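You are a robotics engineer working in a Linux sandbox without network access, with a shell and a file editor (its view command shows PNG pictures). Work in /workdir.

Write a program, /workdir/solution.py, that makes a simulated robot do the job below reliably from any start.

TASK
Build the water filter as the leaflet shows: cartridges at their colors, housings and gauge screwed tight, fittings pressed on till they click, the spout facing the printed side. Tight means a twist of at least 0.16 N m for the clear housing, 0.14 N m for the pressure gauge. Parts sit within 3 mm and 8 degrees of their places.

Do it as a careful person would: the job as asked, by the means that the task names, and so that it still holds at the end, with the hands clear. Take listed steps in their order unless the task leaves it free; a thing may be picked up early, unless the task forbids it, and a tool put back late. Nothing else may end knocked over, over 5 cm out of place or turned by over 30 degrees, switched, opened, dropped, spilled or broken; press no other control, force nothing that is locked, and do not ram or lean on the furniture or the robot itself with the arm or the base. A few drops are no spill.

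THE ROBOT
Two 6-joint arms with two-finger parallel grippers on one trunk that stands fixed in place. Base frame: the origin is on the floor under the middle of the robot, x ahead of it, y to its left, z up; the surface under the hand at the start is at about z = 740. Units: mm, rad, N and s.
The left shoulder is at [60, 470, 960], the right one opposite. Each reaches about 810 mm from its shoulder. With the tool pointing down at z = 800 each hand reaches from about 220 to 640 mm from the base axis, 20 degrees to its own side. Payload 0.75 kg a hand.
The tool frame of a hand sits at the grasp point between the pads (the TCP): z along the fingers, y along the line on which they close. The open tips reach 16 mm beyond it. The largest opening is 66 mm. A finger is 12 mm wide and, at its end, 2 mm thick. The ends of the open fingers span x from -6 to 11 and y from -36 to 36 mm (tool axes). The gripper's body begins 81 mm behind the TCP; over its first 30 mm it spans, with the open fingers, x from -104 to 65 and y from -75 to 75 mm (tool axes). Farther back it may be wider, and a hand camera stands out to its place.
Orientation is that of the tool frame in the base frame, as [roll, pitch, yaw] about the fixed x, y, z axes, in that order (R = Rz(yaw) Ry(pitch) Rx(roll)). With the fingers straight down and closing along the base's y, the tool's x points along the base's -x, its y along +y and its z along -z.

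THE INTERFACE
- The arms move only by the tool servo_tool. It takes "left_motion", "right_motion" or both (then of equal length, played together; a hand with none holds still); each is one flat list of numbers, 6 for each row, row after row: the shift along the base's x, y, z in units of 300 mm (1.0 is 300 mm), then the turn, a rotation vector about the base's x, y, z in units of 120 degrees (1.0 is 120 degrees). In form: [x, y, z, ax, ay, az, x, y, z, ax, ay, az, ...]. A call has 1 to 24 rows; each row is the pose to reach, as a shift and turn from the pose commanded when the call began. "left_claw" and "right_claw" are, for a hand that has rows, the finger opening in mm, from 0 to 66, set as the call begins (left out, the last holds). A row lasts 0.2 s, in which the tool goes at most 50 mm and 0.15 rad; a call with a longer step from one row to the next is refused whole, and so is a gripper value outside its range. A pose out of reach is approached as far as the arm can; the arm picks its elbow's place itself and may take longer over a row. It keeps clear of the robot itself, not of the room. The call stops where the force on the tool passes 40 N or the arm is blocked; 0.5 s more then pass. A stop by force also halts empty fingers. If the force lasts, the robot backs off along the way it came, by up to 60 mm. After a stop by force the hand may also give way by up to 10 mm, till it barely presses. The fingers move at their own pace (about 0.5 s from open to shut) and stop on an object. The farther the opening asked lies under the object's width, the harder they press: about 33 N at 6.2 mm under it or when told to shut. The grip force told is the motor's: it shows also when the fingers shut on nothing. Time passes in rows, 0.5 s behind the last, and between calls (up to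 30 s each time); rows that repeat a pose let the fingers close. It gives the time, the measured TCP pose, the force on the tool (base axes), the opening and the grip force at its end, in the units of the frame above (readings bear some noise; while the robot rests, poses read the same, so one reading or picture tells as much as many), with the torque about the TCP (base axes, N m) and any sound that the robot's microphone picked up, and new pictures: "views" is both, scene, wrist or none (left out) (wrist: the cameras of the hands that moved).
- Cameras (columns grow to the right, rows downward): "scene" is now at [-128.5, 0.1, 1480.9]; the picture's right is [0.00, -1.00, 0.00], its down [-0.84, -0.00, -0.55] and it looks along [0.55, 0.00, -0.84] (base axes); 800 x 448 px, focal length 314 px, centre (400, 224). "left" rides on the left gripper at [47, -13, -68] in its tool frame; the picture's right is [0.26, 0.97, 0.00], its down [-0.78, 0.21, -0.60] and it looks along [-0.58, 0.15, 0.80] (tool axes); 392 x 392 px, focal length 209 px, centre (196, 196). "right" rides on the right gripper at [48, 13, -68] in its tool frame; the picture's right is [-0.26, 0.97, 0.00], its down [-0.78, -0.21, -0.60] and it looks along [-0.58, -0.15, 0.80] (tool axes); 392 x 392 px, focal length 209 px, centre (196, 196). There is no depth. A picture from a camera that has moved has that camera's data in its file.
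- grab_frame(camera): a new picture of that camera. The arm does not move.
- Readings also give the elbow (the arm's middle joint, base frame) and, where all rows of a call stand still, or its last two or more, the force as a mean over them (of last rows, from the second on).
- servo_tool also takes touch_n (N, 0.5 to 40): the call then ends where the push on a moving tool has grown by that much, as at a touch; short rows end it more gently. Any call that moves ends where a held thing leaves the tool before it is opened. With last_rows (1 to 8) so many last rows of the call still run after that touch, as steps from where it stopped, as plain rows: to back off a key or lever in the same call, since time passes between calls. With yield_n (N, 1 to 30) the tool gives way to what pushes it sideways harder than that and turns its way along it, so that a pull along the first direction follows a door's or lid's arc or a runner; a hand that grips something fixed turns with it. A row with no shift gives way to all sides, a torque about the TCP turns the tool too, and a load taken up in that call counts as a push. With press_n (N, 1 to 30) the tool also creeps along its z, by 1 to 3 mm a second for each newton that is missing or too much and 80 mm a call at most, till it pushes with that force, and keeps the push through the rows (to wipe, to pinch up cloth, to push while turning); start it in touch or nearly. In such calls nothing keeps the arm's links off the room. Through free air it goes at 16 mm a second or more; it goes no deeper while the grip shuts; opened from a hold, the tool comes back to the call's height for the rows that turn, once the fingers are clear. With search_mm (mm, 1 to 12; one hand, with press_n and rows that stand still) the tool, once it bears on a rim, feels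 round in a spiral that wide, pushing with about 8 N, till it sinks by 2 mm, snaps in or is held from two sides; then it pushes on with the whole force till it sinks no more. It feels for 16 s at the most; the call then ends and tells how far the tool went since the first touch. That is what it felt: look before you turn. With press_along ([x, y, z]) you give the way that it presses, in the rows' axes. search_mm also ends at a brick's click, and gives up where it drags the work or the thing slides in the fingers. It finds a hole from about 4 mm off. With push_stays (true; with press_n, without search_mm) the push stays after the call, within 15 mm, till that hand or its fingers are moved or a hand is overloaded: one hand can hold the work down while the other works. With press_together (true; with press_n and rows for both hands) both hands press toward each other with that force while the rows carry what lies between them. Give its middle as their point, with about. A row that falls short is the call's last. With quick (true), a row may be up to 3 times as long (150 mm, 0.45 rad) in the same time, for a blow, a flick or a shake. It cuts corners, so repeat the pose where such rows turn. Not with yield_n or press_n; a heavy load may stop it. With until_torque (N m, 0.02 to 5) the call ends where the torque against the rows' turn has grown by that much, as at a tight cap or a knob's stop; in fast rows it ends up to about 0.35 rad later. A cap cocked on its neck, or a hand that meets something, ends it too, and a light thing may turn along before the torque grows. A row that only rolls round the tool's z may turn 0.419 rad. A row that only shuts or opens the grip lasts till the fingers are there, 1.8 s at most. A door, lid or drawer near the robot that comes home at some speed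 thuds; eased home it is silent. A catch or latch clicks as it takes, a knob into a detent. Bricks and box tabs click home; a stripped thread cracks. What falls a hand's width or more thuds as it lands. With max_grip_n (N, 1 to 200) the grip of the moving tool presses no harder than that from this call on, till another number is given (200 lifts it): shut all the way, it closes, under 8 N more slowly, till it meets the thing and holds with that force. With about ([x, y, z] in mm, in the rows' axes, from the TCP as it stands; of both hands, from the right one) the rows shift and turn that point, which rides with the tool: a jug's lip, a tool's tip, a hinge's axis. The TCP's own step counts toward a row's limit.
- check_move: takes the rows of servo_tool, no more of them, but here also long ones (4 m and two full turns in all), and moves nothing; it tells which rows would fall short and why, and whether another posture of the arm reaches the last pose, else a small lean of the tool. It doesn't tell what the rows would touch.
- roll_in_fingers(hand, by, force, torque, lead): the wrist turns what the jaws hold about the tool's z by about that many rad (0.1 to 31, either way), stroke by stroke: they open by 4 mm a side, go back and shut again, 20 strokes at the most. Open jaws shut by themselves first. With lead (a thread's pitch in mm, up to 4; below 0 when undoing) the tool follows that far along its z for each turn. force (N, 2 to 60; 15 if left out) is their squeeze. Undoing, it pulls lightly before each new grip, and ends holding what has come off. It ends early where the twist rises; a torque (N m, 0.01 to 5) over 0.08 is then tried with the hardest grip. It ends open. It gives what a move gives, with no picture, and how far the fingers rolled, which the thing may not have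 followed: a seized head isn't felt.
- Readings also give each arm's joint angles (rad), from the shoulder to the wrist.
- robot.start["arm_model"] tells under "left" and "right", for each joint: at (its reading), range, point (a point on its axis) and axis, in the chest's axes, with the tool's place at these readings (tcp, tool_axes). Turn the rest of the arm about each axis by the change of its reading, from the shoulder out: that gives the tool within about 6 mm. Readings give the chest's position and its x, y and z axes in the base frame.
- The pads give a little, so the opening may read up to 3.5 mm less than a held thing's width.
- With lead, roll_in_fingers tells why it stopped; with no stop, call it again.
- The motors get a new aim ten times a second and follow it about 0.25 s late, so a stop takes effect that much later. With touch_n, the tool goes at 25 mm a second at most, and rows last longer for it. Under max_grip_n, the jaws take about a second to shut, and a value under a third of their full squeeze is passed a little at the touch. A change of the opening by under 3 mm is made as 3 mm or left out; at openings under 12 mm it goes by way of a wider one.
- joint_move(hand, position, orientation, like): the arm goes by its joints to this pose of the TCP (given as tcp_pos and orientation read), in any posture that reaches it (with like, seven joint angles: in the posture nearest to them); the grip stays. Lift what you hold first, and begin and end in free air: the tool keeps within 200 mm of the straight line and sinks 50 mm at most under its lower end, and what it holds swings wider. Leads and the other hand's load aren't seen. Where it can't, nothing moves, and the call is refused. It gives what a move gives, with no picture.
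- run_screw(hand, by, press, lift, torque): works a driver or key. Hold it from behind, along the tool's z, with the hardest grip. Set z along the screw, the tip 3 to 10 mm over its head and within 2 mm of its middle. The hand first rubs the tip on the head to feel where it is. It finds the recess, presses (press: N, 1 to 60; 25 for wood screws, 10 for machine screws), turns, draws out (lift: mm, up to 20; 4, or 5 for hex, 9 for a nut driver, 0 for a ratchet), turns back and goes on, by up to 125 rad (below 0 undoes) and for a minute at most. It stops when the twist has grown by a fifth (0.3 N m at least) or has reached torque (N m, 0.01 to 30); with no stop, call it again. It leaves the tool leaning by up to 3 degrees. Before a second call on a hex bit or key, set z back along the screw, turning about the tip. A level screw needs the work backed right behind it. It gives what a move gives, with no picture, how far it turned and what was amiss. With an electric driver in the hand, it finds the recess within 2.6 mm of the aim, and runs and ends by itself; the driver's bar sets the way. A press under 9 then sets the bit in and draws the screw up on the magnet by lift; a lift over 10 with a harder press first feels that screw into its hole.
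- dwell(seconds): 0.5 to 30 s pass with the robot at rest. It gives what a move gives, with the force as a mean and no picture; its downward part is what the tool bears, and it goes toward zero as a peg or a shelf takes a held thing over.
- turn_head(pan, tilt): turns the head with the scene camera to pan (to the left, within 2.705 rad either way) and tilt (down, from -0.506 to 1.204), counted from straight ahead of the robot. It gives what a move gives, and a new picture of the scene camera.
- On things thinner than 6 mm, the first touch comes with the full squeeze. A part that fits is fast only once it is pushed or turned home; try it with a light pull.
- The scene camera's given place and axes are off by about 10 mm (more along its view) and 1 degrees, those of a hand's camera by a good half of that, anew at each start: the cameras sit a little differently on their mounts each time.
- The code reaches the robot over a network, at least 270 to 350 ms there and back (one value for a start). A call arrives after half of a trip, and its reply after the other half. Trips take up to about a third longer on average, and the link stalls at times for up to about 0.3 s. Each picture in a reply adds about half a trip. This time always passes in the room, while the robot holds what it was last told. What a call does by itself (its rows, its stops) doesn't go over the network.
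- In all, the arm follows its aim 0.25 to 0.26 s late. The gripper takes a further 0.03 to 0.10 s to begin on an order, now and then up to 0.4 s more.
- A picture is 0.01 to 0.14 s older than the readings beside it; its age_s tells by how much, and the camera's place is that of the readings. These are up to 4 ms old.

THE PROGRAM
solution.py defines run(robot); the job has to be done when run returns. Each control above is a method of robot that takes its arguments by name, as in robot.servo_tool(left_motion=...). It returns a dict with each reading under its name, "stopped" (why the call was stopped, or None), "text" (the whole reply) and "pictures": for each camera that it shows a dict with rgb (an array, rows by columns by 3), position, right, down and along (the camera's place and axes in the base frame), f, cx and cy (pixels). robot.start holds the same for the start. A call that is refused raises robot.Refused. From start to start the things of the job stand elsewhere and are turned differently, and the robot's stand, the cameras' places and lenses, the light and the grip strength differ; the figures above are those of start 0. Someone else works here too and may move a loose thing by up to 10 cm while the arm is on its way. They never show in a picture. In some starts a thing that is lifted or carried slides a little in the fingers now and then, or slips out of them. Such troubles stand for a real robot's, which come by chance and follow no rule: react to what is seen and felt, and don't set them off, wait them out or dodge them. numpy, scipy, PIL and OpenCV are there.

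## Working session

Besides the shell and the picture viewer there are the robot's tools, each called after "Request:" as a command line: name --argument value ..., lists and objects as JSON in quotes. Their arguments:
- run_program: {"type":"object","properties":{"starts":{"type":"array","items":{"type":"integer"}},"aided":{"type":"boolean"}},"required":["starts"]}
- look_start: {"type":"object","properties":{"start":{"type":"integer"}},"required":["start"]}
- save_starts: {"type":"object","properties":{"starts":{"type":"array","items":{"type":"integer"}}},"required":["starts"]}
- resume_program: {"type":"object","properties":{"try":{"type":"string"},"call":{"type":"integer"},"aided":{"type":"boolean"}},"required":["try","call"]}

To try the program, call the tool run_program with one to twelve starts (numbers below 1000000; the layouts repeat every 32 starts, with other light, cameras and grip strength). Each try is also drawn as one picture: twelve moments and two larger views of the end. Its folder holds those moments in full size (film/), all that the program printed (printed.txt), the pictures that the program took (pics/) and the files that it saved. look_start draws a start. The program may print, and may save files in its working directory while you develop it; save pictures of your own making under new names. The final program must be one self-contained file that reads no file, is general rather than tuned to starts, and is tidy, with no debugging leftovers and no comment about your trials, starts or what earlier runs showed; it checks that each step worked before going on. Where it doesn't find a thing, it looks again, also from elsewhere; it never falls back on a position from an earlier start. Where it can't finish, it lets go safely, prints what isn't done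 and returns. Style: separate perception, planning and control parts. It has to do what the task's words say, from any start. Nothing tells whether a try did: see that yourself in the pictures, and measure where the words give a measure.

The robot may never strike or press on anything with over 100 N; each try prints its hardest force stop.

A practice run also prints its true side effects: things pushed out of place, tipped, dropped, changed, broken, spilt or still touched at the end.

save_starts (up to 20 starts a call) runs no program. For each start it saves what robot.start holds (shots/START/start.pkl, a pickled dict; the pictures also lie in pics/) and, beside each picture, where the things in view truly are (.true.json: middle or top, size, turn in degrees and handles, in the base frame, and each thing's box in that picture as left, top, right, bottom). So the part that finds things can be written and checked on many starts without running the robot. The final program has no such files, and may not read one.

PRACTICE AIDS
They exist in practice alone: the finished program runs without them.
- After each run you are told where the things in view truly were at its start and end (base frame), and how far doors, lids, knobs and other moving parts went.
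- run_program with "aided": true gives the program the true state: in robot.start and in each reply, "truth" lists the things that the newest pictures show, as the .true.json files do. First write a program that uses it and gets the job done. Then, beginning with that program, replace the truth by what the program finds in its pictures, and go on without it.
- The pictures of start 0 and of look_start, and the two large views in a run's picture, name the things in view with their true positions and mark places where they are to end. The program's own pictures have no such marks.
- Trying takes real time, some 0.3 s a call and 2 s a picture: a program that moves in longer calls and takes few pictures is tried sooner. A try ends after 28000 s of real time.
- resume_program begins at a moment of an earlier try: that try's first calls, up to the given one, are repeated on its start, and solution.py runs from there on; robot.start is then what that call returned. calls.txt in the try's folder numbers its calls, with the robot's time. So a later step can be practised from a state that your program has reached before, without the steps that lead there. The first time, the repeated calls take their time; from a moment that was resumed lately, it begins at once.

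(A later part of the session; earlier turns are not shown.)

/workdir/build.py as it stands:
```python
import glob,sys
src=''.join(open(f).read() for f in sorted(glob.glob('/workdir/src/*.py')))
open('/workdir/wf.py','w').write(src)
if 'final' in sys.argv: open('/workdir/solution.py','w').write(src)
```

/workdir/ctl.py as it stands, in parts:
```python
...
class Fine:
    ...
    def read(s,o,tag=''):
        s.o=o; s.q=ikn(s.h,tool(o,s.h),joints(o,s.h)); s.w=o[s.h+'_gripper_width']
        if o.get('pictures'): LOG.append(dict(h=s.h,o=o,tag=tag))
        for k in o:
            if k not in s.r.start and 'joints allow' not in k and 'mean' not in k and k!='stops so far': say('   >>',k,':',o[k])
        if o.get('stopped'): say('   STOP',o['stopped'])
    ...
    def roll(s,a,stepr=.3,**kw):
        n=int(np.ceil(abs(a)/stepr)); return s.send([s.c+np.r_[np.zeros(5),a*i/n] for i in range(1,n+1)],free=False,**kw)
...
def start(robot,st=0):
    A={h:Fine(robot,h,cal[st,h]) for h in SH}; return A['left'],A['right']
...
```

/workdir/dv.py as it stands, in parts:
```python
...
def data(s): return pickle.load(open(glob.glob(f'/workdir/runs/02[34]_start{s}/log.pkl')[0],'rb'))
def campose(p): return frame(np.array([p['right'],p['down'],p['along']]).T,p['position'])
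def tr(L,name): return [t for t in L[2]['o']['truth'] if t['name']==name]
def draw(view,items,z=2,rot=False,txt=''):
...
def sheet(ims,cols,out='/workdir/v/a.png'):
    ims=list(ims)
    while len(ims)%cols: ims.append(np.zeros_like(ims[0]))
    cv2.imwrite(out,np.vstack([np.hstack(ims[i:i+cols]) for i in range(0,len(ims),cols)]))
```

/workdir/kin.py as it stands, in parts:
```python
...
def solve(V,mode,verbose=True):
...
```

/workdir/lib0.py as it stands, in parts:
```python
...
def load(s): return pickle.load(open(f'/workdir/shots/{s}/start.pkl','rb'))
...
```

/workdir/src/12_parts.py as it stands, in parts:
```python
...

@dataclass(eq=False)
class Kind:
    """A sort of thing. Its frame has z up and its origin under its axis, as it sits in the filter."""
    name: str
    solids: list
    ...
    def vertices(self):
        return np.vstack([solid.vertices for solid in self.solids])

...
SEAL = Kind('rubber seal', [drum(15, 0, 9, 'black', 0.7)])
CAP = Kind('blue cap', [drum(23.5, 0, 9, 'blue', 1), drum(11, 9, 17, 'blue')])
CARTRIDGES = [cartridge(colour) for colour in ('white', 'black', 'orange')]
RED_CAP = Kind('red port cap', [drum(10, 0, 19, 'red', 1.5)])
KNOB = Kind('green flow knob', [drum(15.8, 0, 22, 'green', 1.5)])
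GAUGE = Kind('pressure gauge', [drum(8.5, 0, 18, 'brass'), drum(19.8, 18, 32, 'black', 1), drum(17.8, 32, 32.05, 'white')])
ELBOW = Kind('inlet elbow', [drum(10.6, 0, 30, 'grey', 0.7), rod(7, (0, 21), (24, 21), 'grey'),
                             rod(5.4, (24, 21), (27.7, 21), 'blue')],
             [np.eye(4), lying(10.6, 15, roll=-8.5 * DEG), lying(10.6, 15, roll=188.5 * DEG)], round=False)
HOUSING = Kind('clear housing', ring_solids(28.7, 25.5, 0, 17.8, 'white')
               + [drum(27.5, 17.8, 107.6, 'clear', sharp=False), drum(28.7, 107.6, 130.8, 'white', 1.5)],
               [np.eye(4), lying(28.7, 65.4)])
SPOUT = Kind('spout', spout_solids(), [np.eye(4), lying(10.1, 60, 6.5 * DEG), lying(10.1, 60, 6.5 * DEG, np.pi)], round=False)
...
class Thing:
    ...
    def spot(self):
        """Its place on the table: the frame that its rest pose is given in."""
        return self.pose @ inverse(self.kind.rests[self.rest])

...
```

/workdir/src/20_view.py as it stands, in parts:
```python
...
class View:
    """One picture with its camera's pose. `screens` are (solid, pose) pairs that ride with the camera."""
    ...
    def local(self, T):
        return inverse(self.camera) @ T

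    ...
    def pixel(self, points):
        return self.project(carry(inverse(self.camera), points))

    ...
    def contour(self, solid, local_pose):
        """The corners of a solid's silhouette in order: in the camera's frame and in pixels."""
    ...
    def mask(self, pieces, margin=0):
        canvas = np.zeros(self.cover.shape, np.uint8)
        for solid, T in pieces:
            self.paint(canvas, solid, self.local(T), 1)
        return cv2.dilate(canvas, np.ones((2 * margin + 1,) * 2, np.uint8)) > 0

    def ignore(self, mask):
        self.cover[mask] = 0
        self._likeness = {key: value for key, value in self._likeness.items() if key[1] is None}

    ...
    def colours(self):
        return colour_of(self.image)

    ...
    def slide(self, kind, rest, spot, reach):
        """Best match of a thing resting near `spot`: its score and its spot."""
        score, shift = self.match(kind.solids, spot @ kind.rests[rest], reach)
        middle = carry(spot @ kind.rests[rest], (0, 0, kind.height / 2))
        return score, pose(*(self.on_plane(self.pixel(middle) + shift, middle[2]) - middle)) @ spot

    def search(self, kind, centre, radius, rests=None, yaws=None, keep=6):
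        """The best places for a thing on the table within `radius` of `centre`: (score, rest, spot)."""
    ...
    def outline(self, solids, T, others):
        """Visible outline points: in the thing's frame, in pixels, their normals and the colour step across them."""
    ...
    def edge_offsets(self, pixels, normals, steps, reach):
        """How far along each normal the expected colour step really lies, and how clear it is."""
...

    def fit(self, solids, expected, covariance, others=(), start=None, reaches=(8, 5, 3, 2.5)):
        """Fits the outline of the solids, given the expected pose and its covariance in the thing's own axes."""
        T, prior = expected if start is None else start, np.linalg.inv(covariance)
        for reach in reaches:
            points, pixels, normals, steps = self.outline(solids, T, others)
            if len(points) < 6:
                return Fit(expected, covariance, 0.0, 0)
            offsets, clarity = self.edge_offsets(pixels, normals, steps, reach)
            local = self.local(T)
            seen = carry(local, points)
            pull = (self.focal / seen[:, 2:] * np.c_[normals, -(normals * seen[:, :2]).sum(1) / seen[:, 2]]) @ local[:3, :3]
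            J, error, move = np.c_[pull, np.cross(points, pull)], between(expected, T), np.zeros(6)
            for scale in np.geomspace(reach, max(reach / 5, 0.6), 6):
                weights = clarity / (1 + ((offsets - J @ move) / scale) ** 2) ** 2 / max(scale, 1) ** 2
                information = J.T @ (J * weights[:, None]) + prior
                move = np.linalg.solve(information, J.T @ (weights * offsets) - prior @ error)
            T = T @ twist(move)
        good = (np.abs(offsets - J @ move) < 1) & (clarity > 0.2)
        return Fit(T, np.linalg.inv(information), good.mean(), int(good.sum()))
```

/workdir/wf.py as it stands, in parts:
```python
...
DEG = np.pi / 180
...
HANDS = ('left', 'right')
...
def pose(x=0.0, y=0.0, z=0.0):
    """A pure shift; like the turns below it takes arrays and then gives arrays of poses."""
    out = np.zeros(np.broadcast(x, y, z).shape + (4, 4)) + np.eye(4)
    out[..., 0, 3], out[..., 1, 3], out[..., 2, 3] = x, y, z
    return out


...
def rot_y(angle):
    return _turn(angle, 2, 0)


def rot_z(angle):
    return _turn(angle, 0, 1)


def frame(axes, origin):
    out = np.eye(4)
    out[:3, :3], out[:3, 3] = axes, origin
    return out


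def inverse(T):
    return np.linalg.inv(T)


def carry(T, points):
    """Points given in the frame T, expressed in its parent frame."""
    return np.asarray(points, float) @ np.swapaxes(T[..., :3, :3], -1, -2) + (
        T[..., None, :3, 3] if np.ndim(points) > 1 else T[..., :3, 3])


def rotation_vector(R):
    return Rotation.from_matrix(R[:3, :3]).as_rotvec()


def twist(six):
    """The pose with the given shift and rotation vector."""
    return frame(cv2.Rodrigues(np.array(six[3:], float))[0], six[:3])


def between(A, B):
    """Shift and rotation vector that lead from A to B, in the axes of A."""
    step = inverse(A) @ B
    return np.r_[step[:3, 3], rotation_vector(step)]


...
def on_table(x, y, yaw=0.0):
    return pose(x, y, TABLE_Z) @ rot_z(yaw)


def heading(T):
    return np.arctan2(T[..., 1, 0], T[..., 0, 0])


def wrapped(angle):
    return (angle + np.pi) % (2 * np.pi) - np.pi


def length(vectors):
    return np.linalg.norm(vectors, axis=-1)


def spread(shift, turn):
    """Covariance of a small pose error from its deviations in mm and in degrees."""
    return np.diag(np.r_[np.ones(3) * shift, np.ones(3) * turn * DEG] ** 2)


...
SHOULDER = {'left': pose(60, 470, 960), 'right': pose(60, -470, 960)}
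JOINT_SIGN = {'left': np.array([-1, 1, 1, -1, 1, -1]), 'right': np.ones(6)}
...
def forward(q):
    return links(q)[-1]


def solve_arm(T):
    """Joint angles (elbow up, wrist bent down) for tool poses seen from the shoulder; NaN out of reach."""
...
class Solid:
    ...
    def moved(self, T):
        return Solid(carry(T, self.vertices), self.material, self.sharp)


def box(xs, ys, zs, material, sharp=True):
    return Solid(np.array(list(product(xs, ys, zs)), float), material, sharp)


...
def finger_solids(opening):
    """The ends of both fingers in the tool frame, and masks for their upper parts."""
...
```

```bash
cd /workdir && cat > src/22_calibration.py <<'EOF'


def tool_reading(reading, hand):
    return frame(Rotation.from_euler('xyz', reading[hand + '_orientation']).as_matrix(), reading[hand + '_tcp_pos'])


def joint_reading(reading, hand):
    """Joint angles, taken from the tool pose because that is given more finely than they are."""
    given = np.delete(reading[hand + '_joint angles'], 2) * JOINT_SIGN[hand]
    fine = solve_arm(inverse(SHOULDER[hand]) @ tool_reading(reading, hand))
    return fine if np.abs(fine - given).max() < 0.02 else given


def camera_reading(picture):
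    return frame(np.array([picture['right'], picture['down'], picture['along']]).T, picture['position'])


class Calibration:
    """Kalman filter over the errors of arms and cameras, and over the pose of the filter base that reveals them.

    Per arm: offsets of six joints, of the camera on its mount and of the shoulder.
    """
    ARM = np.r_[np.array([0.7, 0.5, 0.5, 2.5, 2.5, 2.5]) * DEG, 4, 4, 7, np.full(3, 0.7 * DEG),
                7, 5, 1.5, 0.3 * DEG, 0.3 * DEG, 1e-5]
    PRIOR = np.r_[ARM, ARM, 8, 8, 20, np.full(3, 0.9 * DEG), 60, 60, 0.2]
    FIRST = {'left': 0, 'right': 18}
    SCENE, BASE = slice(36, 42), slice(42, 45)

    def __init__(self, start):
        self.mounts = {hand: inverse(tool_reading(start, hand)) @ camera_reading(start['pictures'][hand]) for hand in HANDS}
        self.state = np.zeros(len(self.PRIOR))
        self.forget()

    def forget(self):
        self.covariance = np.diag(self.PRIOR ** 2)

    def loosen_base(self, shift, turn, spot=None):
        """The base may have moved by about that much (mm, degrees), maybe to a known spot."""
        if spot is not None:
            self.state[self.BASE] = *spot[:2, 3], heading(spot)
        self.covariance[self.BASE, self.BASE] += np.diag([shift, shift, turn * DEG]) ** 2

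    def _six(self, hand, group):
        return self.state[self.FIRST[hand] + 6 * group:][:6]

    def shoulder(self, hand):
        return SHOULDER[hand] @ twist(self._six(hand, 2))

    def tool(self, hand, q):
        """Where the tool truly is when the joints read q."""
        return self.shoulder(hand) @ forward(q + self._six(hand, 0))

    def joints(self, hand, T):
        """What the joints read when the tool truly is at T."""
        return solve_arm(inverse(self.shoulder(hand)) @ T) - self._six(hand, 0)

    def mount(self, hand):
        return self.mounts[hand] @ twist(self._six(hand, 1))

    def camera(self, hand, q):
        return self.tool(hand, q) @ self.mount(hand)

    def scene_camera(self, picture):
        return camera_reading(picture) @ twist(self.state[self.SCENE])

    @property
    def base(self):
        return on_table(*self.state[self.BASE])

    def sensitivity(self, predict):
        """How the pose that `predict` gives changes with each number of the state."""
        state, first, columns = self.state, predict(), []
        for step in np.diag(self.PRIOR * 1e-3):
            self.state = state + step
            columns.append(between(first, predict()) / step.sum())
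        self.state = state
        return np.array(columns).T

    def observe(self, view, solids, predict, noise, least_share, **options):
        """Fits solids whose pose before the camera `predict` gives, and learns from the fit if it is a good one."""
        A = self.sensitivity(predict)
        expected, doubt = view.camera @ predict(), A @ self.covariance @ A.T + noise
        fit = view.fit(solids, expected, doubt, **options)
        surprise = between(expected, fit.pose)
        if fit.share < least_share or fit.points < 40 or surprise @ np.linalg.solve(doubt, surprise) > 60:
            return None
        gain = self.covariance @ A.T @ np.linalg.inv(doubt)
        self.state = self.state + gain @ surprise
        self.covariance = self.covariance - gain @ (doubt - fit.covariance) @ gain.T
        return fit
EOF
cat > t2.py <<'EOF'
from dv import *
def hview(cal,l,wood=None):
    h=l['h']; o=l['o']; q=joint_reading(o,h); T=cal.tool(h,q)
    v=View(o['pictures'][h],cal.camera(h,q),[(s,T) for s in finger_solids(o[h+'_gripper_width'])]); v.q=q; v.h=h
    v.ignore(v.mask(v.screens,6))
    m=v.mask([(box((350,700),(-450,450),(739,740),'wood'),np.eye(4))])&(v.cover>0)&~v.mask([(s,cal.base) for s in BASE.solids],10)
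    v.wood=np.median(v.colours[m],0) if wood is None else wood
    return v
def calibrate(s,show=None):
    L=data(s); st=pickle.load(open(f'shots/{s}/start.pkl','rb')); cal=Calibration(st)
    b=tr(L,'filter base')[0]
    p=L[2]['o']['pictures']['scene']; v=View(p,campose(p))
    v.wood=np.median(v.colours[v.mask([(box((350,700),(-450,450),(739,740),'wood'),np.eye(4))])],0)
    r=v.search(BASE,b['centre'][:2],40,yaws=[b['yaw']*DEG]); cal.loosen_base(0,0,r[0][2]); V=[l for l in L if l['tag']=='base']; ims=[]; rep=[]
    for rnd in(0,1):
        cal.forget(); v.camera=cal.scene_camera(p)
        f=cal.observe(v,BASE.solids,lambda:inverse(cal.scene_camera(p))@cal.base,spread(.3,.1),.6)
        for l in V:
            h=l['h']; w=hview(cal,l); fs=[s for s,_ in w.screens]
            f=cal.observe(w,fs,lambda:inverse(cal.mount(h)),spread(.25,.3),.5,others=[(s,cal.base) for s in BASE.solids],reaches=(20,14,10,6,4,2.5) if rnd==0 else (4,2.5))
            w=hview(cal,l); start=None
            if rnd==0: r=w.search(BASE,cal.base[:2,3],50,yaws=heading(cal.base)+np.array([-5,0,5])*DEG); start=r[0][2]
            g=cal.observe(w,BASE.solids,lambda:inverse(cal.camera(h,w.q))@cal.base,spread(.3,.1),.6,others=w.screens,start=start,reaches=(14,10,6,4,2.5) if rnd==0 else (5,3,2))
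            rep.append('%s/%s'%('--' if f is None else '%d'%(f.share*99),'--' if g is None else '%d'%(g.share*99)))
            if rnd==1 and g is not None: l['meas']=w.local(g.pose)
    E=np.array([between(l['meas'],inverse(cal.camera(l['h'],joint_reading(l['o'],l['h'])))@cal.base) for l in V if 'meas' in l]); E[:,3:]/=DEG
    if show is not None:
        print(s,' '.join(rep[:12]),'|',' '.join(rep[12:])); print('    rms',np.sqrt((E**2).mean(0)),'base',cal.base[:2,3]-b['centre'][:2],round(wrapped(heading(cal.base)-b['yaw']*DEG)/DEG,1))
    return cal
if __name__=='__main__':
    C={}
    for s in range(14): t=time.time(); C[s]=calibrate(s,1)
    print(time.time()-t); pickle.dump({s:(c.state,c.covariance,c.mounts) for s,c in C.items()},open('cals.pkl','wb'))
    X=np.array([c.state/np.where(c.PRIOR<.3,DEG,1) for c in C.values()]); A=np.r_[X[:,:18],X[:,18:36]]; print(A.mean(0),'\n',A.std(0),'\n',X[:,36:42].mean(0),X[:,36:42].std(0))
EOF
python3 t2.py
```

```text
0 99/97 77/93 89/97 96/96 94/96 91/95 98/97 92/97 98/97 94/97 98/95 98/97 | 99/97 79/93 89/97 96/96 94/96 91/95 98/96 91/98 99/97 95/97 99/95 98/97
    rms [0.26 0.23 0.26 0.07 0.03 0.04] base [ 5.12 -0.11] 0.1
1 90/97 93/97 86/96 92/95 96/99 90/94 89/96 89/99 97/98 99/98 79/96 92/95 | 90/97 92/97 86/97 92/95 96/98 90/95 90/96 91/99 97/98 99/98 79/96 92/95
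    rms [0.13 0.16 0.19 0.1  0.03 0.03] base [-4.46  1.5 ] 0.4
2 96/92 97/98 83/96 98/96 95/94 90/98 86/94 93/97 93/93 92/95 93/97 96/93 | 96/91 97/98 83/96 98/96 96/95 90/98 85/93 93/97 94/93 93/96 93/97 96/93
    rms [0.37 0.34 0.22 0.09 0.05 0.05] base [ 2.14 -7.09] -1.3
3 91/90 98/96 78/96 83/92 97/92 94/89 98/97 98/94 90/96 96/98 99/96 92/95 | 92/90 98/96 78/96 84/92 97/92 94/90 98/97 98/94 90/96 97/98 99/96 92/94
    rms [0.15 0.12 0.18 0.14 0.02 0.04] base [-2.34  1.29] 0.5
4 86/60 82/-- 82/-- 69/95 90/-- 89/-- 85/97 96/97 97/88 96/96 95/98 96/96 | 84/-- 80/-- 79/-- 69/96 86/-- 86/60 87/96 96/97 96/88 97/97 95/98 96/96
    rms [0.09 0.27 0.2  0.11 0.12 0.16] base [-1.1   0.43] -0.6
5 77/98 75/94 99/99 96/93 90/96 95/96 90/97 98/96 90/98 90/97 90/98 88/97 | 81/98 75/94 99/99 96/93 90/96 95/96 88/97 96/97 89/98 90/97 90/98 88/97
    rms [0.14 0.14 0.1  0.06 0.04 0.04] base [-3.43 -2.12] 0.3
6 78/91 72/87 --/96 88/95 83/98 90/80 94/98 91/94 96/93 94/98 66/96 53/98 | 77/91 73/89 --/97 87/95 83/98 89/81 96/98 93/96 96/92 94/98 66/96 53/98
    rms [0.53 0.42 0.38 0.2  0.08 0.15] base [2.02 0.66] 0.2
7 80/92 73/95 83/97 90/96 90/92 85/96 90/96 95/94 98/97 92/97 80/98 99/94 | 78/92 73/96 82/98 91/97 91/93 85/96 90/96 95/94 98/97 92/97 80/98 99/94
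    rms [0.53 0.35 0.41 0.2  0.18 0.07] base [ 3.75 -2.74] -0.4
8 93/99 88/98 87/94 99/96 95/94 97/99 93/96 88/95 99/92 91/97 99/98 96/93 | 93/99 89/98 88/94 99/96 95/95 97/99 93/96 89/96 98/92 91/97 99/98 96/94
    rms [0.22 0.27 0.18 0.04 0.05 0.04] base [-2.52 -7.95] -0.2
9 94/98 72/97 99/97 87/96 92/95 93/92 83/91 95/94 98/97 91/98 92/96 97/96 | 94/98 73/97 99/97 88/96 92/94 93/92 83/91 95/94 98/97 91/97 92/96 97/96
    rms [0.14 0.29 0.25 0.11 0.04 0.06] base [-3.    3.55] -0.3
10 88/91 74/95 99/96 86/96 98/95 91/97 97/96 94/97 95/97 81/98 96/97 78/94 | 88/90 74/95 99/96 86/96 98/95 91/97 97/96 94/97 95/97 80/98 96/97 78/94
    rms [0.25 0.17 0.2  0.09 0.06 0.05] base [-0.28  2.34] 0.3
11 90/97 88/93 86/94 99/93 89/98 89/96 92/92 83/94 74/95 88/97 97/96 87/96 | 95/97 89/93 86/94 99/94 90/98 89/96 92/93 82/94 73/95 88/97 97/96 86/96
    rms [0.18 0.11 0.13 0.03 0.04 0.03] base [ 3.69 -2.53] -0.6
12 85/63 86/97 89/-- 99/-- 88/60 73/60 81/96 92/98 99/96 90/96 99/98 91/96 | 83/64 87/97 89/-- 99/-- 88/-- 76/-- 81/96 92/98 99/96 90/96 99/98 91/96
    rms [0.54 0.25 0.51 0.08 0.08 0.16] base [13.06 -0.76] -0.3
13 89/98 91/97 90/94 90/95 95/97 87/91 97/74 95/97 99/99 99/98 88/97 85/93 | 89/98 91/96 90/94 90/95 96/97 87/90 96/74 95/98 99/99 99/97 88/97 85/94
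    rms [0.14 0.12 0.17 0.04 0.03 0.04] base [1.41 0.74] -0.0
2.7774572372436523
[-0.02 -0.19  0.09 -0.04 -0.09 -0.53  0.81 -0.82  1.8  -0.1  -0.11  0.12 -0.52  0.29  0.5  -0.05  0.02 -0.  ] 
 [0.68 0.42 0.28 1.88 1.26 2.67 3.34 3.28 5.93 0.29 0.61 0.49 2.46 1.76 1.25 0.32 0.36 0.  ] 
 [ 1.46 -1.49  2.61 -0.15 -0.05  0.16] [ 4.84  5.18 12.78  0.46  0.5   0.27]
```

```bash
cd /workdir && cat > t3.py <<'EOF'
from t2 import *
ims=[]
for s in(4,12):
    cal=calibrate(s); L=data(s)
    for l in [l for l in L if l['tag']=='base'][:4]:
        w=hview(cal,l); ims.append(draw(w,[(BASE.solids,cal.base,w.screens),([s for s,_ in w.screens],w.screens[0][1],[(s,cal.base) for s in BASE.solids])],1,True,str(s)))
sheet(ims,4)
EOF
python3 t3.py
```

```text
(no output)
```

View /workdir/v/a.png

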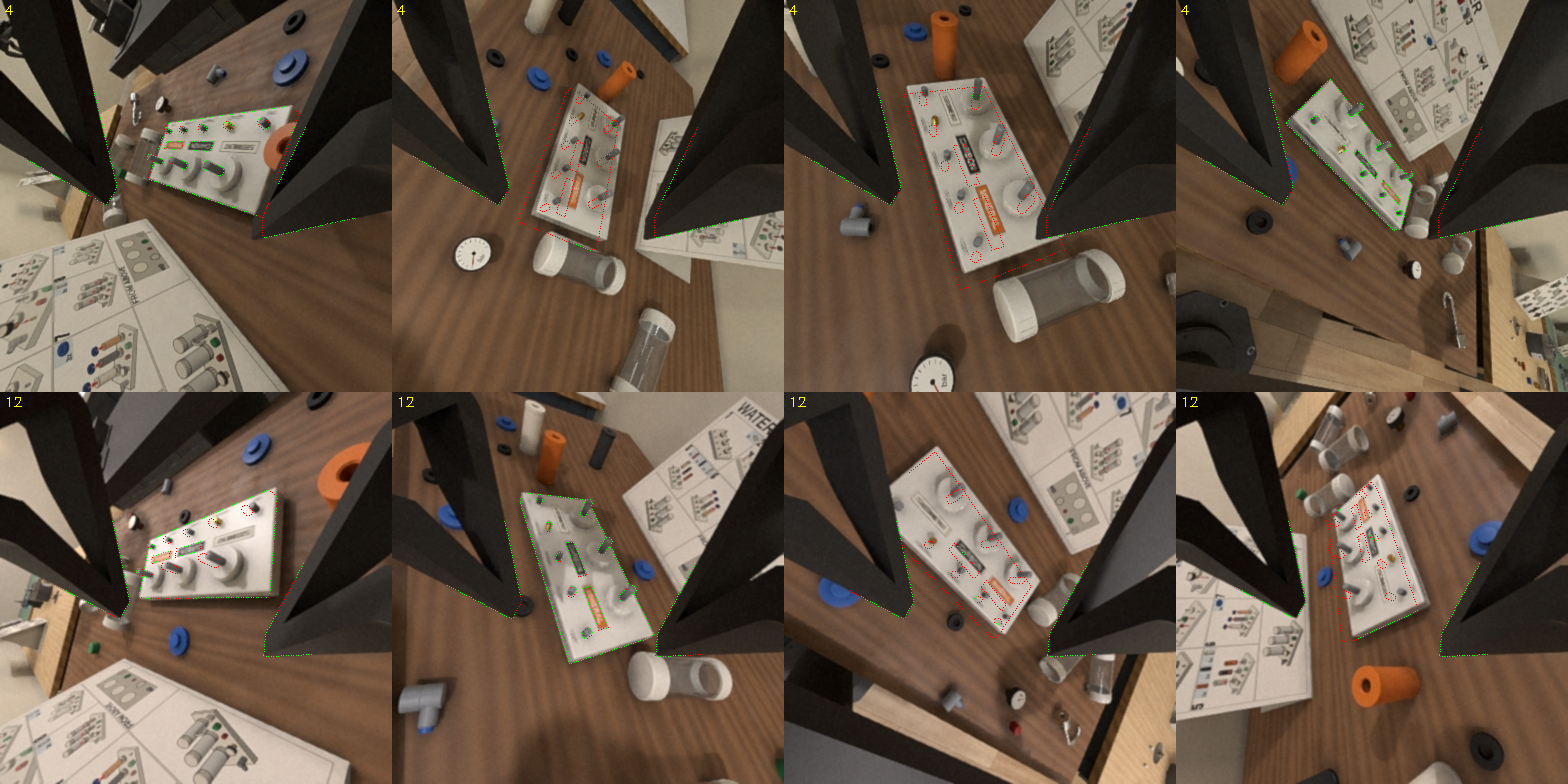

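```bash
cd /workdir && python3 - <<'EOF'
s=open('src/20_view.py').read()
s=s.replace('''    def fit(self, solids, expected, covariance, others=(), start=None, reaches=(8, 5, 3, 2.5)):
        """Fits the outline of the solids, given the expected pose and its covariance in the thing's own axes."""
        T, prior = expected if start is None else start, np.linalg.inv(covariance)
''','''    def fit(self, solids, expected, covariance, others=(), start=None, reaches=(8, 5, 3, 2.5), tries=1, enough=0.88):
        """Fits the outline of the solids, given the expected pose and its covariance in the thing's own axes.

        While too little of the outline is met, it starts anew from a jittered pose.
        """
        best, dice = None, np.random.default_rng(0)
        start = expected if start is None else start
        jitter = np.linalg.inv(np.linalg.inv(covariance) + np.linalg.inv(spread(6, 4)))
        for attempt in range(tries):
            offset = dice.multivariate_normal(np.zeros(6), jitter) * (attempt > 0)
            fit = self.converge(solids, expected, covariance, others, start @ twist(offset), reaches)
            if best is None or fit.share > best.share:
                best = fit
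            if best.share >= enough:
                break
        return best

    def converge(self, solids, expected, covariance, others, T, reaches):
        prior = np.linalg.inv(covariance)
''')
open('src/20_view.py','w').write(s)
s=open('t2.py').read()
a=s.index("        for l in V:\n            h=l['h']; w=hview"); b=s.index("            w=hview(cal,l); start=None")
s=s[:a]+'''        for h in HANDS:
            W=[l for l in V if l['h']==h]; w=hview(cal,W[0]); w.image=np.mean([hview(cal,l).image for l in W],0)
            f=cal.observe(w,[s for s,_ in w.screens],lambda:inverse(cal.mount(h)),spread(.1,.15),.6,reaches=(20,14,10,6,4,2.5),tries=12,enough=.95)
            rep.append('F--' if f is None else 'F%d'%(f.share*99))
        for l in V:
            h=l['h']
'''+s[b:]
s=s.replace("spread(.3,.1),.6,others=w.screens,start=start,","spread(.3,.1),.78,others=w.screens,start=start,tries=8,").replace("'%s/%s'%('--' if f is None else '%d'%(f.share*99),","'%s'%(").replace("rep[:12]","rep[:14]").replace("rep[12:]","rep[14:]")
open('t2.py','w').write(s)
EOF
python3 t2.py
```

```text
0 F99 F99 97 93 97 96 96 95 96 97 97 97 96 97 | F99 F99 97 93 97 96 96 95 96 98 97 97 96 97
    rms [0.26 0.22 0.26 0.07 0.02 0.04] base [ 4.98 -0.06] 0.1
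1 F99 F99 97 97 96 95 98 95 96 99 98 98 96 96 | F99 F99 97 96 97 95 98 94 96 99 98 98 96 95
    rms [0.12 0.16 0.19 0.1  0.03 0.02] base [-4.48  1.56] 0.4
2 F99 F99 92 98 96 96 95 98 93 97 94 95 97 93 | F99 F99 91 98 96 96 95 98 93 97 94 96 97 93
    rms [0.37 0.33 0.22 0.09 0.05 0.05] base [ 2.15 -7.01] -1.3
3 F99 F99 90 96 96 92 92 89 97 94 96 98 96 94 | F99 F99 90 96 96 92 92 90 97 94 96 98 96 94
    rms [0.14 0.11 0.17 0.13 0.03 0.05] base [-2.43  1.33] 0.5
4 F99 F99 94 98 98 96 96 90 97 97 88 97 98 96 | F99 F99 93 98 98 96 96 90 97 97 88 97 98 95
    rms [0.12 0.19 0.17 0.07 0.06 0.04] base [-0.82  3.13] -0.4
5 F99 F96 98 94 99 94 96 96 97 96 98 98 98 97 | F99 F96 98 94 98 93 95 96 97 97 98 98 98 97
    rms [0.14 0.14 0.1  0.06 0.04 0.04] base [-3.46 -2.05] 0.3
6 F99 F96 91 93 96 98 98 87 98 94 93 98 96 99 | F99 F96 91 93 96 98 98 87 98 96 92 98 96 98
    rms [0.15 0.16 0.19 0.15 0.05 0.05] base [1.28 1.39] 0.3
7 F99 F99 93 98 97 97 95 98 96 93 97 97 98 94 | F99 F99 93 98 97 97 96 98 96 93 98 97 98 94
    rms [0.12 0.18 0.18 0.09 0.04 0.04] base [ 2.11 -3.07] -0.3
8 F99 F99 99 98 95 96 94 99 96 96 92 97 98 93 | F99 F99 99 98 94 96 94 99 96 96 92 97 98 94
    rms [0.22 0.27 0.19 0.04 0.04 0.04] base [-2.6  -7.78] -0.2
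9 F99 F99 98 97 97 97 95 92 91 94 97 98 97 96 | F99 F99 98 97 97 96 94 92 90 94 97 98 96 96
    rms [0.14 0.28 0.25 0.11 0.05 0.07] base [-3.04  3.68] -0.3
10 F99 F99 91 95 96 96 95 97 96 97 97 98 97 94 | F99 F99 90 95 96 96 95 97 96 97 97 98 97 94
    rms [0.25 0.17 0.2  0.09 0.06 0.05] base [-0.32  2.31] 0.3
11 F99 F99 97 94 94 93 98 96 92 94 95 96 96 96 | F99 F99 97 93 94 94 98 96 93 94 95 97 96 96
    rms [0.18 0.11 0.13 0.03 0.04 0.03] base [ 3.63 -2.58] -0.6
12 F99 F99 91 97 96 95 94 97 96 98 96 96 98 96 | F99 F99 91 97 96 95 94 97 96 98 96 96 98 96
    rms [0.27 0.23 0.13 0.04 0.05 0.04] base [5.23 4.56] 0.5
13 F99 F99 98 97 94 95 97 91 -- 97 99 98 97 93 | F99 F99 98 96 94 95 97 90 -- 98 99 97 97 94
    rms [0.07 0.12 0.12 0.04 0.03 0.05] base [1.48 0.78] 0.0
3.0129659175872803
[-0.06 -0.14  0.06 -0.02 -0.07 -0.51  0.35 -0.64  1.22 -0.08  0.01 -0.   -0.41  0.28  0.21 -0.02 -0.02 -0.  ] 
 [0.54 0.26 0.28 1.88 1.27 2.49 3.94 3.18 5.61 0.28 0.39 0.37 2.58 1.64 0.74 0.17 0.26 0.  ] 
 [ 1.46 -1.19  2.17 -0.16 -0.09  0.1 ] [ 4.9   5.57 12.65  0.46  0.48  0.24]
```

```bash
cd /workdir && cat >> dv.py <<'EOF'
def getcal(s):
    cal=Calibration.__new__(Calibration); cal.state,cal.covariance,cal.mounts=pickle.load(open('/workdir/cals.pkl','rb'))[s]; return cal
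def sview(cal,L):
    p=L[2]['o']['pictures']['scene']; v=View(p,cal.scene_camera(p))
    v.wood=np.median(v.colours[v.mask([(box((350,700),(-450,450),(739,740),'wood'),np.eye(4))])],0); return v
EOF
cat > t3.py <<'EOF'
from t2 import *
ims=[]
for s in(0,1,3,8,9,12):
    cal=getcal(s); v=sview(cal,data(s))
    X,Y=np.meshgrid(np.arange(1300,100,-3.),np.arange(950,-950,-3.),indexing='ij'); px=v.pixel(np.stack([X,Y,0*X+740],-1).reshape(-1,3)).reshape(*X.shape,2).astype(np.float32)
    im=cv2.remap(v.image,px[...,0],px[...,1],1)[:,:,::-1].astype(np.uint8).copy()
    for x in range(200,1300,100): cv2.putText(im,'-%d'%x,(0,int((1300-x)/3)+4),0,.35,(0,255,255))
    for y in range(-800,900,200): cv2.putText(im,'|%d'%y,(int((950-y)/3)-2,12),0,.35,(0,255,255))
    ims.append(im)
sheet(ims,3)
EOF
python3 t3.py
```

```text
(no output)
```

View /workdir/v/a.png

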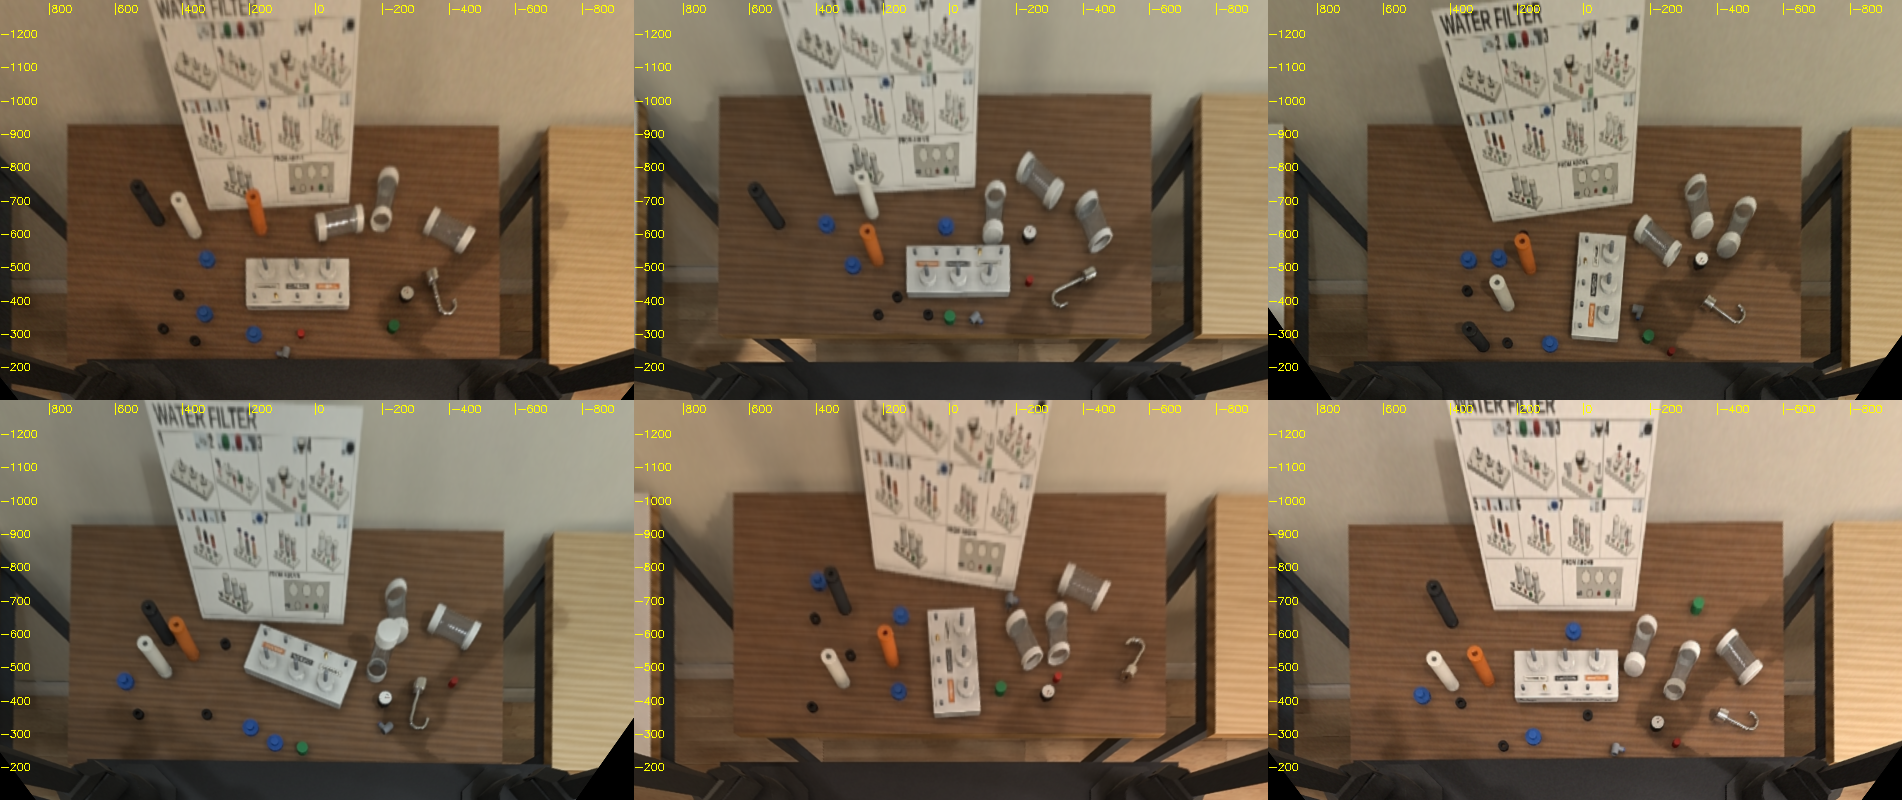

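```bash
cd /workdir && cat > adj.py <<'EOF'
from t2 import *
from scipy.optimize import least_squares
def sdist(v,solid,T,q):
    c=v.contour(solid,v.local(T))
    if c is None: return np.full(len(q),99.)
    p=c[1]; e=np.roll(p,-1,0)-p; L=length(e); k=L>1e-6; n=e[k,::-1]*(1,-1)/L[k,None]
    return (q@n.T-(p[k]*n).sum(1)).max(1)
def adjust(groups,model,p,rest=lambda p:np.eye(4),reaches=(8,5,3,2.5),free=None,prior=3.):
    "groups: list of [spot, [(view,others)]]"
    keys=free or list(p); p=dict(p); n=len(keys)
    for reach in reaches:
        S=model(p); M=[]
        for gi,(spot,V) in enumerate(groups):
            T=spot@rest(p)
            for v,oth in V:
                P,px,nn,st=v.outline(S,T,oth)
                if len(P)<6: continue
                d,c=v.edge_offsets(px,nn,st,reach); own=np.abs([sdist(v,s,T,px) for s in S]).argmin(0)
                for k in set(own): m=(own==k)&(c>.2); M.append((gi,v,k,(px+nn*d[:,None])[m]))
        def res(x,only=None):
            pp={**p,**{k:p[k]+x[i] for i,k in enumerate(keys)}}; S=model(pp); R=rest(pp)
            Ts=[g[0]@pose(*x[n+3*i:][:2])@rot_z(x[n+3*i+2]*DEG)@R for i,g in enumerate(groups)]
            return np.concatenate([sdist(v,S[k],Ts[gi],q) for gi,v,k,q in M]+[x/prior])
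        x=least_squares(res,np.zeros(n+3*len(groups)),loss='cauchy',f_scale=max(reach/4,.5),diff_step=None,max_nfev=4,x_scale=1).x
        for i,k in enumerate(keys): p[k]=round(p[k]+float(x[i]),2)
        for i,g in enumerate(groups): g[0]=g[0]@pose(*x[n+3*i:][:2])@rot_z(x[n+3*i+2]*DEG)
    r=res(x*0); print(p,'n',len(r),'in',(abs(r)<1).mean().round(2)); return p
def hand_views(s):
    cal=getcal(s); L=data(s); return cal,[hview(cal,l) for l in L[3:]]
if __name__=='__main__':
    def leaf(p): return [box((0,3),(-p['w'],p['w']),(0,p['h']),'white').moved(rot_y(p['t']*DEG))]
    G=[]
    for s,x,y,a in((0,685,110,-4),(1,730,135,-3),(9,765,10,9),(3,665,60,-7)):
        cal,V=hand_views(s); sv=sview(cal,data(s))
        f=sv.fit(leaf(dict(w=210,h=297,t=15)),on_table(x,y,-a*DEG*-1),spread((30,30,.1),(.01,6,6)),reaches=(12,8,5,3),tries=5); print(f.pose[:3,3],rotation_vector(f.pose)/DEG,f.share)
        G.append([on_table(*f.pose[:2,3],heading(f.pose)),[(sv,[])]+[(v,v.screens) for v in V[:6]+V[-11:]]])
    p=adjust(G,leaf,dict(w=210,h=297,t=15),reaches=(10,8,5,3))
    sheet([draw(v,[(leaf(p),G[1][0],o)],1,True) for v,o in G[1][1][1:9]],4)
EOF
python3 adj.py
```

```text
[681.19 114.97 739.95] [ 0.48 13.68  3.94] 0.6759776536312849
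[728.84 139.22 740.1 ] [ 0.39 13.54  3.92] 0.6687116564417178
[761.16  18.16 740.  ] [  0.1   12.06 -10.1 ] 0.7012987012987013
[663.81  67.96 740.04] [ 0.48 11.37  9.31] 0.6778846153846154
{'w': 210.41, 'h': 301.59, 't': 28.19} n 6849 in 0.87
```

View /workdir/v/a.png

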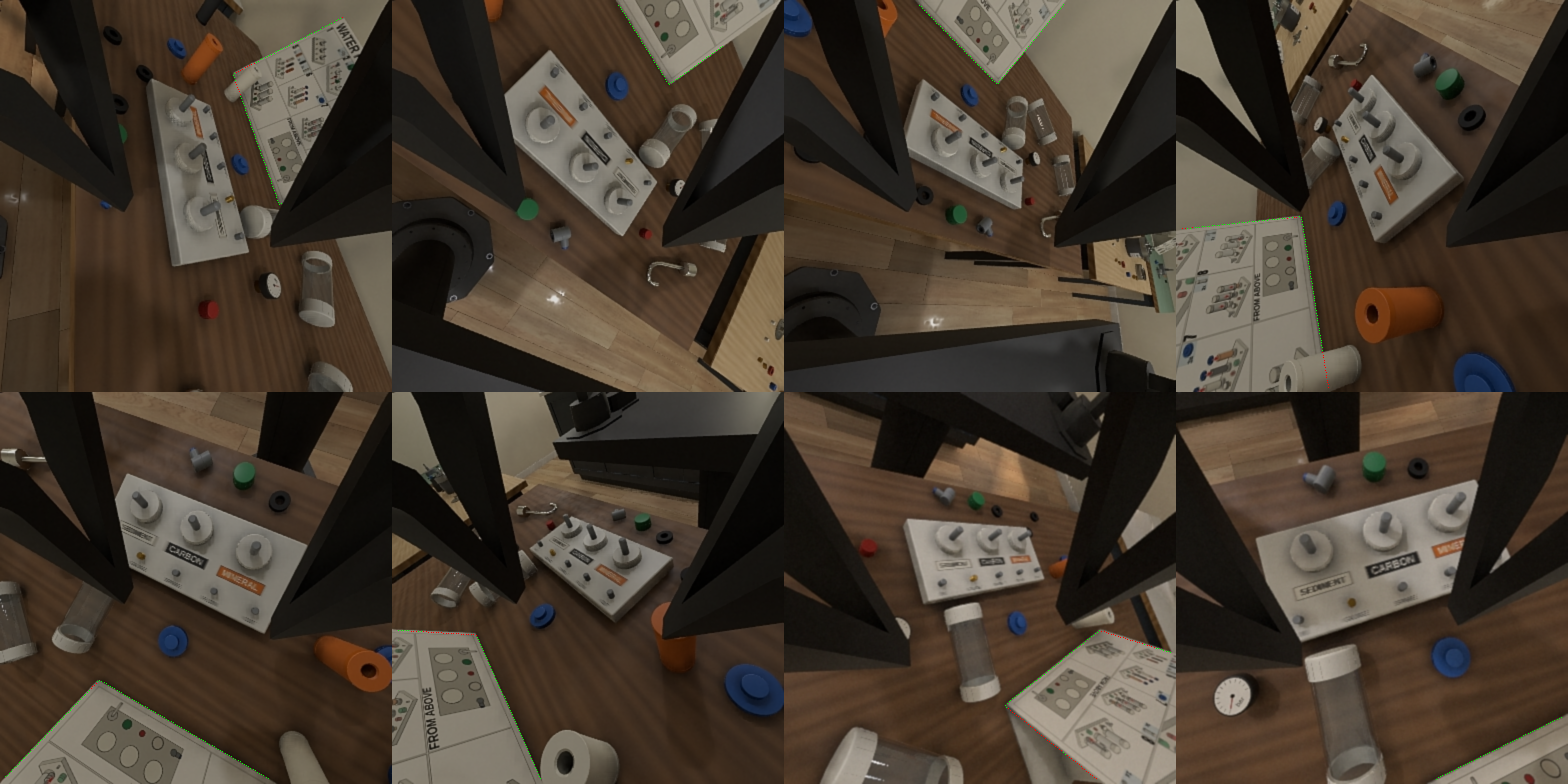

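```bash
cd /workdir && python3 - <<'EOF'
s=open('src/12_parts.py').read()
s=s.replace('''

@dataclass(eq=False)
class Thing:''','''LEAFLET = Kind('leaflet', [box((0, 3), (-210, 210), zs, material, material != 'mask').moved(rot_y(28 * DEG))
                           for zs, material in (((0, 110), 'white'), ((110, 302), 'mask'))]
               + [box((8, 150), (-210, 210), (0, 3), 'mask', False)], round=False)
TABLE = Kind('table', [box((-360, 360), (-650, 650), (-1, 0), 'wood')], round=False)
PLATFORM = box((-300, 183), (-700, 700), (765, 833), 'mask', False)
PARTS = [CARTRIDGES[2], CARTRIDGES[0], *[HOUSING] * 3, CARTRIDGES[1], *[CAP] * 3, GAUGE, KNOB, RED_CAP, SPOUT, ELBOW,
         *[SEAL] * 3]


@dataclass(eq=False)
class Thing:''')
open('src/12_parts.py','w').write(s)
EOF
cat > src/24_world.py <<'EOF'


class World:
    """What is known of the table and the things on it."""

    def __init__(self, start):
        self.calibration = Calibration(start)
        self.table = Thing(TABLE)
        self.leaflet = Thing(LEAFLET)
        self.parts = [Thing(kind) for kind in PARTS]
        self.wood = {}

    @property
    def base(self):
        return Thing(BASE, self.calibration.base)

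    def pieces(self, without=()):
        things = [self.base, self.leaflet, *self.parts]
        return [piece for thing in things if thing.pose is not None and thing not in without and thing.kind not in without
                for piece in thing.pieces]

    def lies_on_table(self, points, margin):
        return (np.abs(carry(inverse(self.table.pose), points)[..., :2]) < TABLE.vertices.max(0)[:2] - margin).all(-1)

    def view(self, reading, camera):
        """The picture of a reading, with the camera's true pose and the table's colour in it."""
        picture = reading['pictures'][camera]
        if camera in HANDS:
            q = joint_reading(reading, camera)
            tool = self.calibration.tool(camera, q)
            view = View(picture, self.calibration.camera(camera, q),
                        [(solid, tool) for solid in finger_solids(reading[camera + '_gripper_width'])])
        else:
            view = View(picture, self.calibration.scene_camera(picture))
        view.screens.append((PLATFORM, np.eye(4)))
        view.ignore(view.mask(view.screens, 2))
        top = self.table.pieces if self.table.pose is not None else [(box((350, 700), (-450, 450), (-1, 0), 'wood'), on_table(0, 0))]
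        bare = view.mask(top) & ~view.mask(view.screens + self.pieces(), 4)
        if bare.sum() > 4000 or camera not in self.wood:
            self.wood[camera] = np.median(view.colours[bare if bare.any() else view.cover > 0], 0)
        view.wood = self.wood[camera]
        return view

    def find_furniture(self, view):
        """Finds the table and the leaflet in an overview."""
        turns = np.arange(-20, 21, 2) * DEG
        self.table.pose = max((view.slide(TABLE, 0, on_table(x, 0, yaw), 50) for x in (560, 660) for yaw in turns),
                              key=lambda item: item[0])[1]
        for _ in range(2):
            self.table.pose = max((view.slide(TABLE, 0, self.table.pose @ rot_z(yaw), 12) for yaw in turns / 8),
                                  key=lambda item: item[0])[1]
        found = view.search(LEAFLET, (730, 50), 300, yaws=2 * turns)
        self.leaflet.pose = view.fit(LEAFLET.solids, found[0][2], spread((15, 15, 0.1), (0.01, 0.01, 5))).pose

    def discover(self, view, things, centre, radius, least=0.3):
        """Looks for things whose places are not known, among the pixels that nothing else explains."""
        view.ignore(view.mask(self.pieces(), 1))
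        found = {}
        for thing in things:
            kind = thing.kind
            if kind not in found:
                found[kind] = view.search(kind, centre, radius)
            ranked = [(*view.slide(kind, rest, spot, 1), rest) for _, rest, spot in found[kind]
                      if self.lies_on_table(spot[:3, 3], 5)]
            score, spot, rest = max(ranked, key=lambda item: item[0], default=(0, None, 0))
            thing.score = score
            if score > least:
                thing.pose, thing.rest = spot @ kind.rests[rest], rest
                view.ignore(view.mask(thing.pieces, 1))
EOF
cat > t4.py <<'EOF'
from dv import *
NAMES={'blue cap':'blue centering cap'}
def survey(s):
    L=data(s); st=pickle.load(open(f'shots/{s}/start.pkl','rb')); W=World(st); W.calibration=getcal(s)
    t=time.time(); v=W.view(L[2]['o'],'scene'); W.find_furniture(v); t1=time.time()-t
    v=W.view(L[2]['o'],'scene'); W.discover(v,W.parts,(500,50),700,.2); out=[]
    for th in W.parts:
        T=[np.array(t['centre']) for l in L[2:] for t in l['o']['truth'] if t['name']==NAMES.get(th.kind.name,th.kind.name)]
        c=None if th.pose is None else carry(th.pose,(0,0,th.kind.height/2))
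        out.append('%2d%s'%(th.score*100,'   ' if c is None or not T else '/%-2d'%min(99,min(length(c[:2]-t[:2]) for t in T))))
    print('%2d'%s,' '.join(out),'%.0f %.0f'%(t1,time.time()-t)); return W,v
def paint(v,W):
    im=cv2.resize(v.image[:,:,::-1].astype(np.uint8),None,fx=1.5,fy=1.5)
    for s,T in W.pieces()+W.table.pieces:
        c=v.contour(s,v.local(T))
        if c is not None: cv2.polylines(im,[(((c[1]+.5)*1.5-.5)*8).astype(np.int32)],True,(0,255,0),1,8,3)
    return im[130:520,130:1070]
if __name__=='__main__':
    print('  ',' '.join(k.name.split()[-1 if k in(SEAL,ELBOW,HOUSING,GAUGE) else 0][:5].ljust(5) for k in PARTS)); ims=[]
    for s in map(int,sys.argv[1:]):
        W,v=survey(s); ims.append(paint(v,W)); pickle.dump(dict(table=W.table.pose,leaflet=W.leaflet.pose,parts=[(t.pose,t.rest) for t in W.parts]),open(f'v/w{s}.pkl','wb'))
    sheet(ims[:6],2)
EOF
python3 t4.py 0 1 3 8 10 13
```

```text
   orang white housi housi housi black blue  blue  blue  gauge green red   spout elbow seal  seal  seal 
 0 50/27 84/7  83/99 80/2  79/6  68/6  76/7  75/6  72/7  51/4  58/8  68/5  69    55/12 44/5  42/8  39/6  0 6
 1 78/4  51/99 81/5  80/99  0    69/4  72/5  70/2  70/8  49/4  71/4  64/4  64    55/8  53/3  45/99 43/4  0 7
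 3 77/1  85/2  84/4  83/4  70/3  81/3  81/2  78/2  78/3  56/3  69/1  61/1  57    58/9  62/2  57/2  21/99 0 6
 8 79/7  79/7  81/99 67/10 54/17 70/7  79/5  75/6   0    62/9  73/6  67/12 61    57/18 52/4  50/5  44/8  0 6
10 79/5  80/5  80/4  73/99 44/15 69/6  76/7  72/6  70/4  55/1  64/4  64/5  66    53/4  50/3  30/7   0    0 6
13 53/29 85/4  83/99 75/4  40/9  78/4  78/2  78/2  75/3  57/3  75/2  67/2  51    63/10 53/3  51/4  47/3  0 6
```

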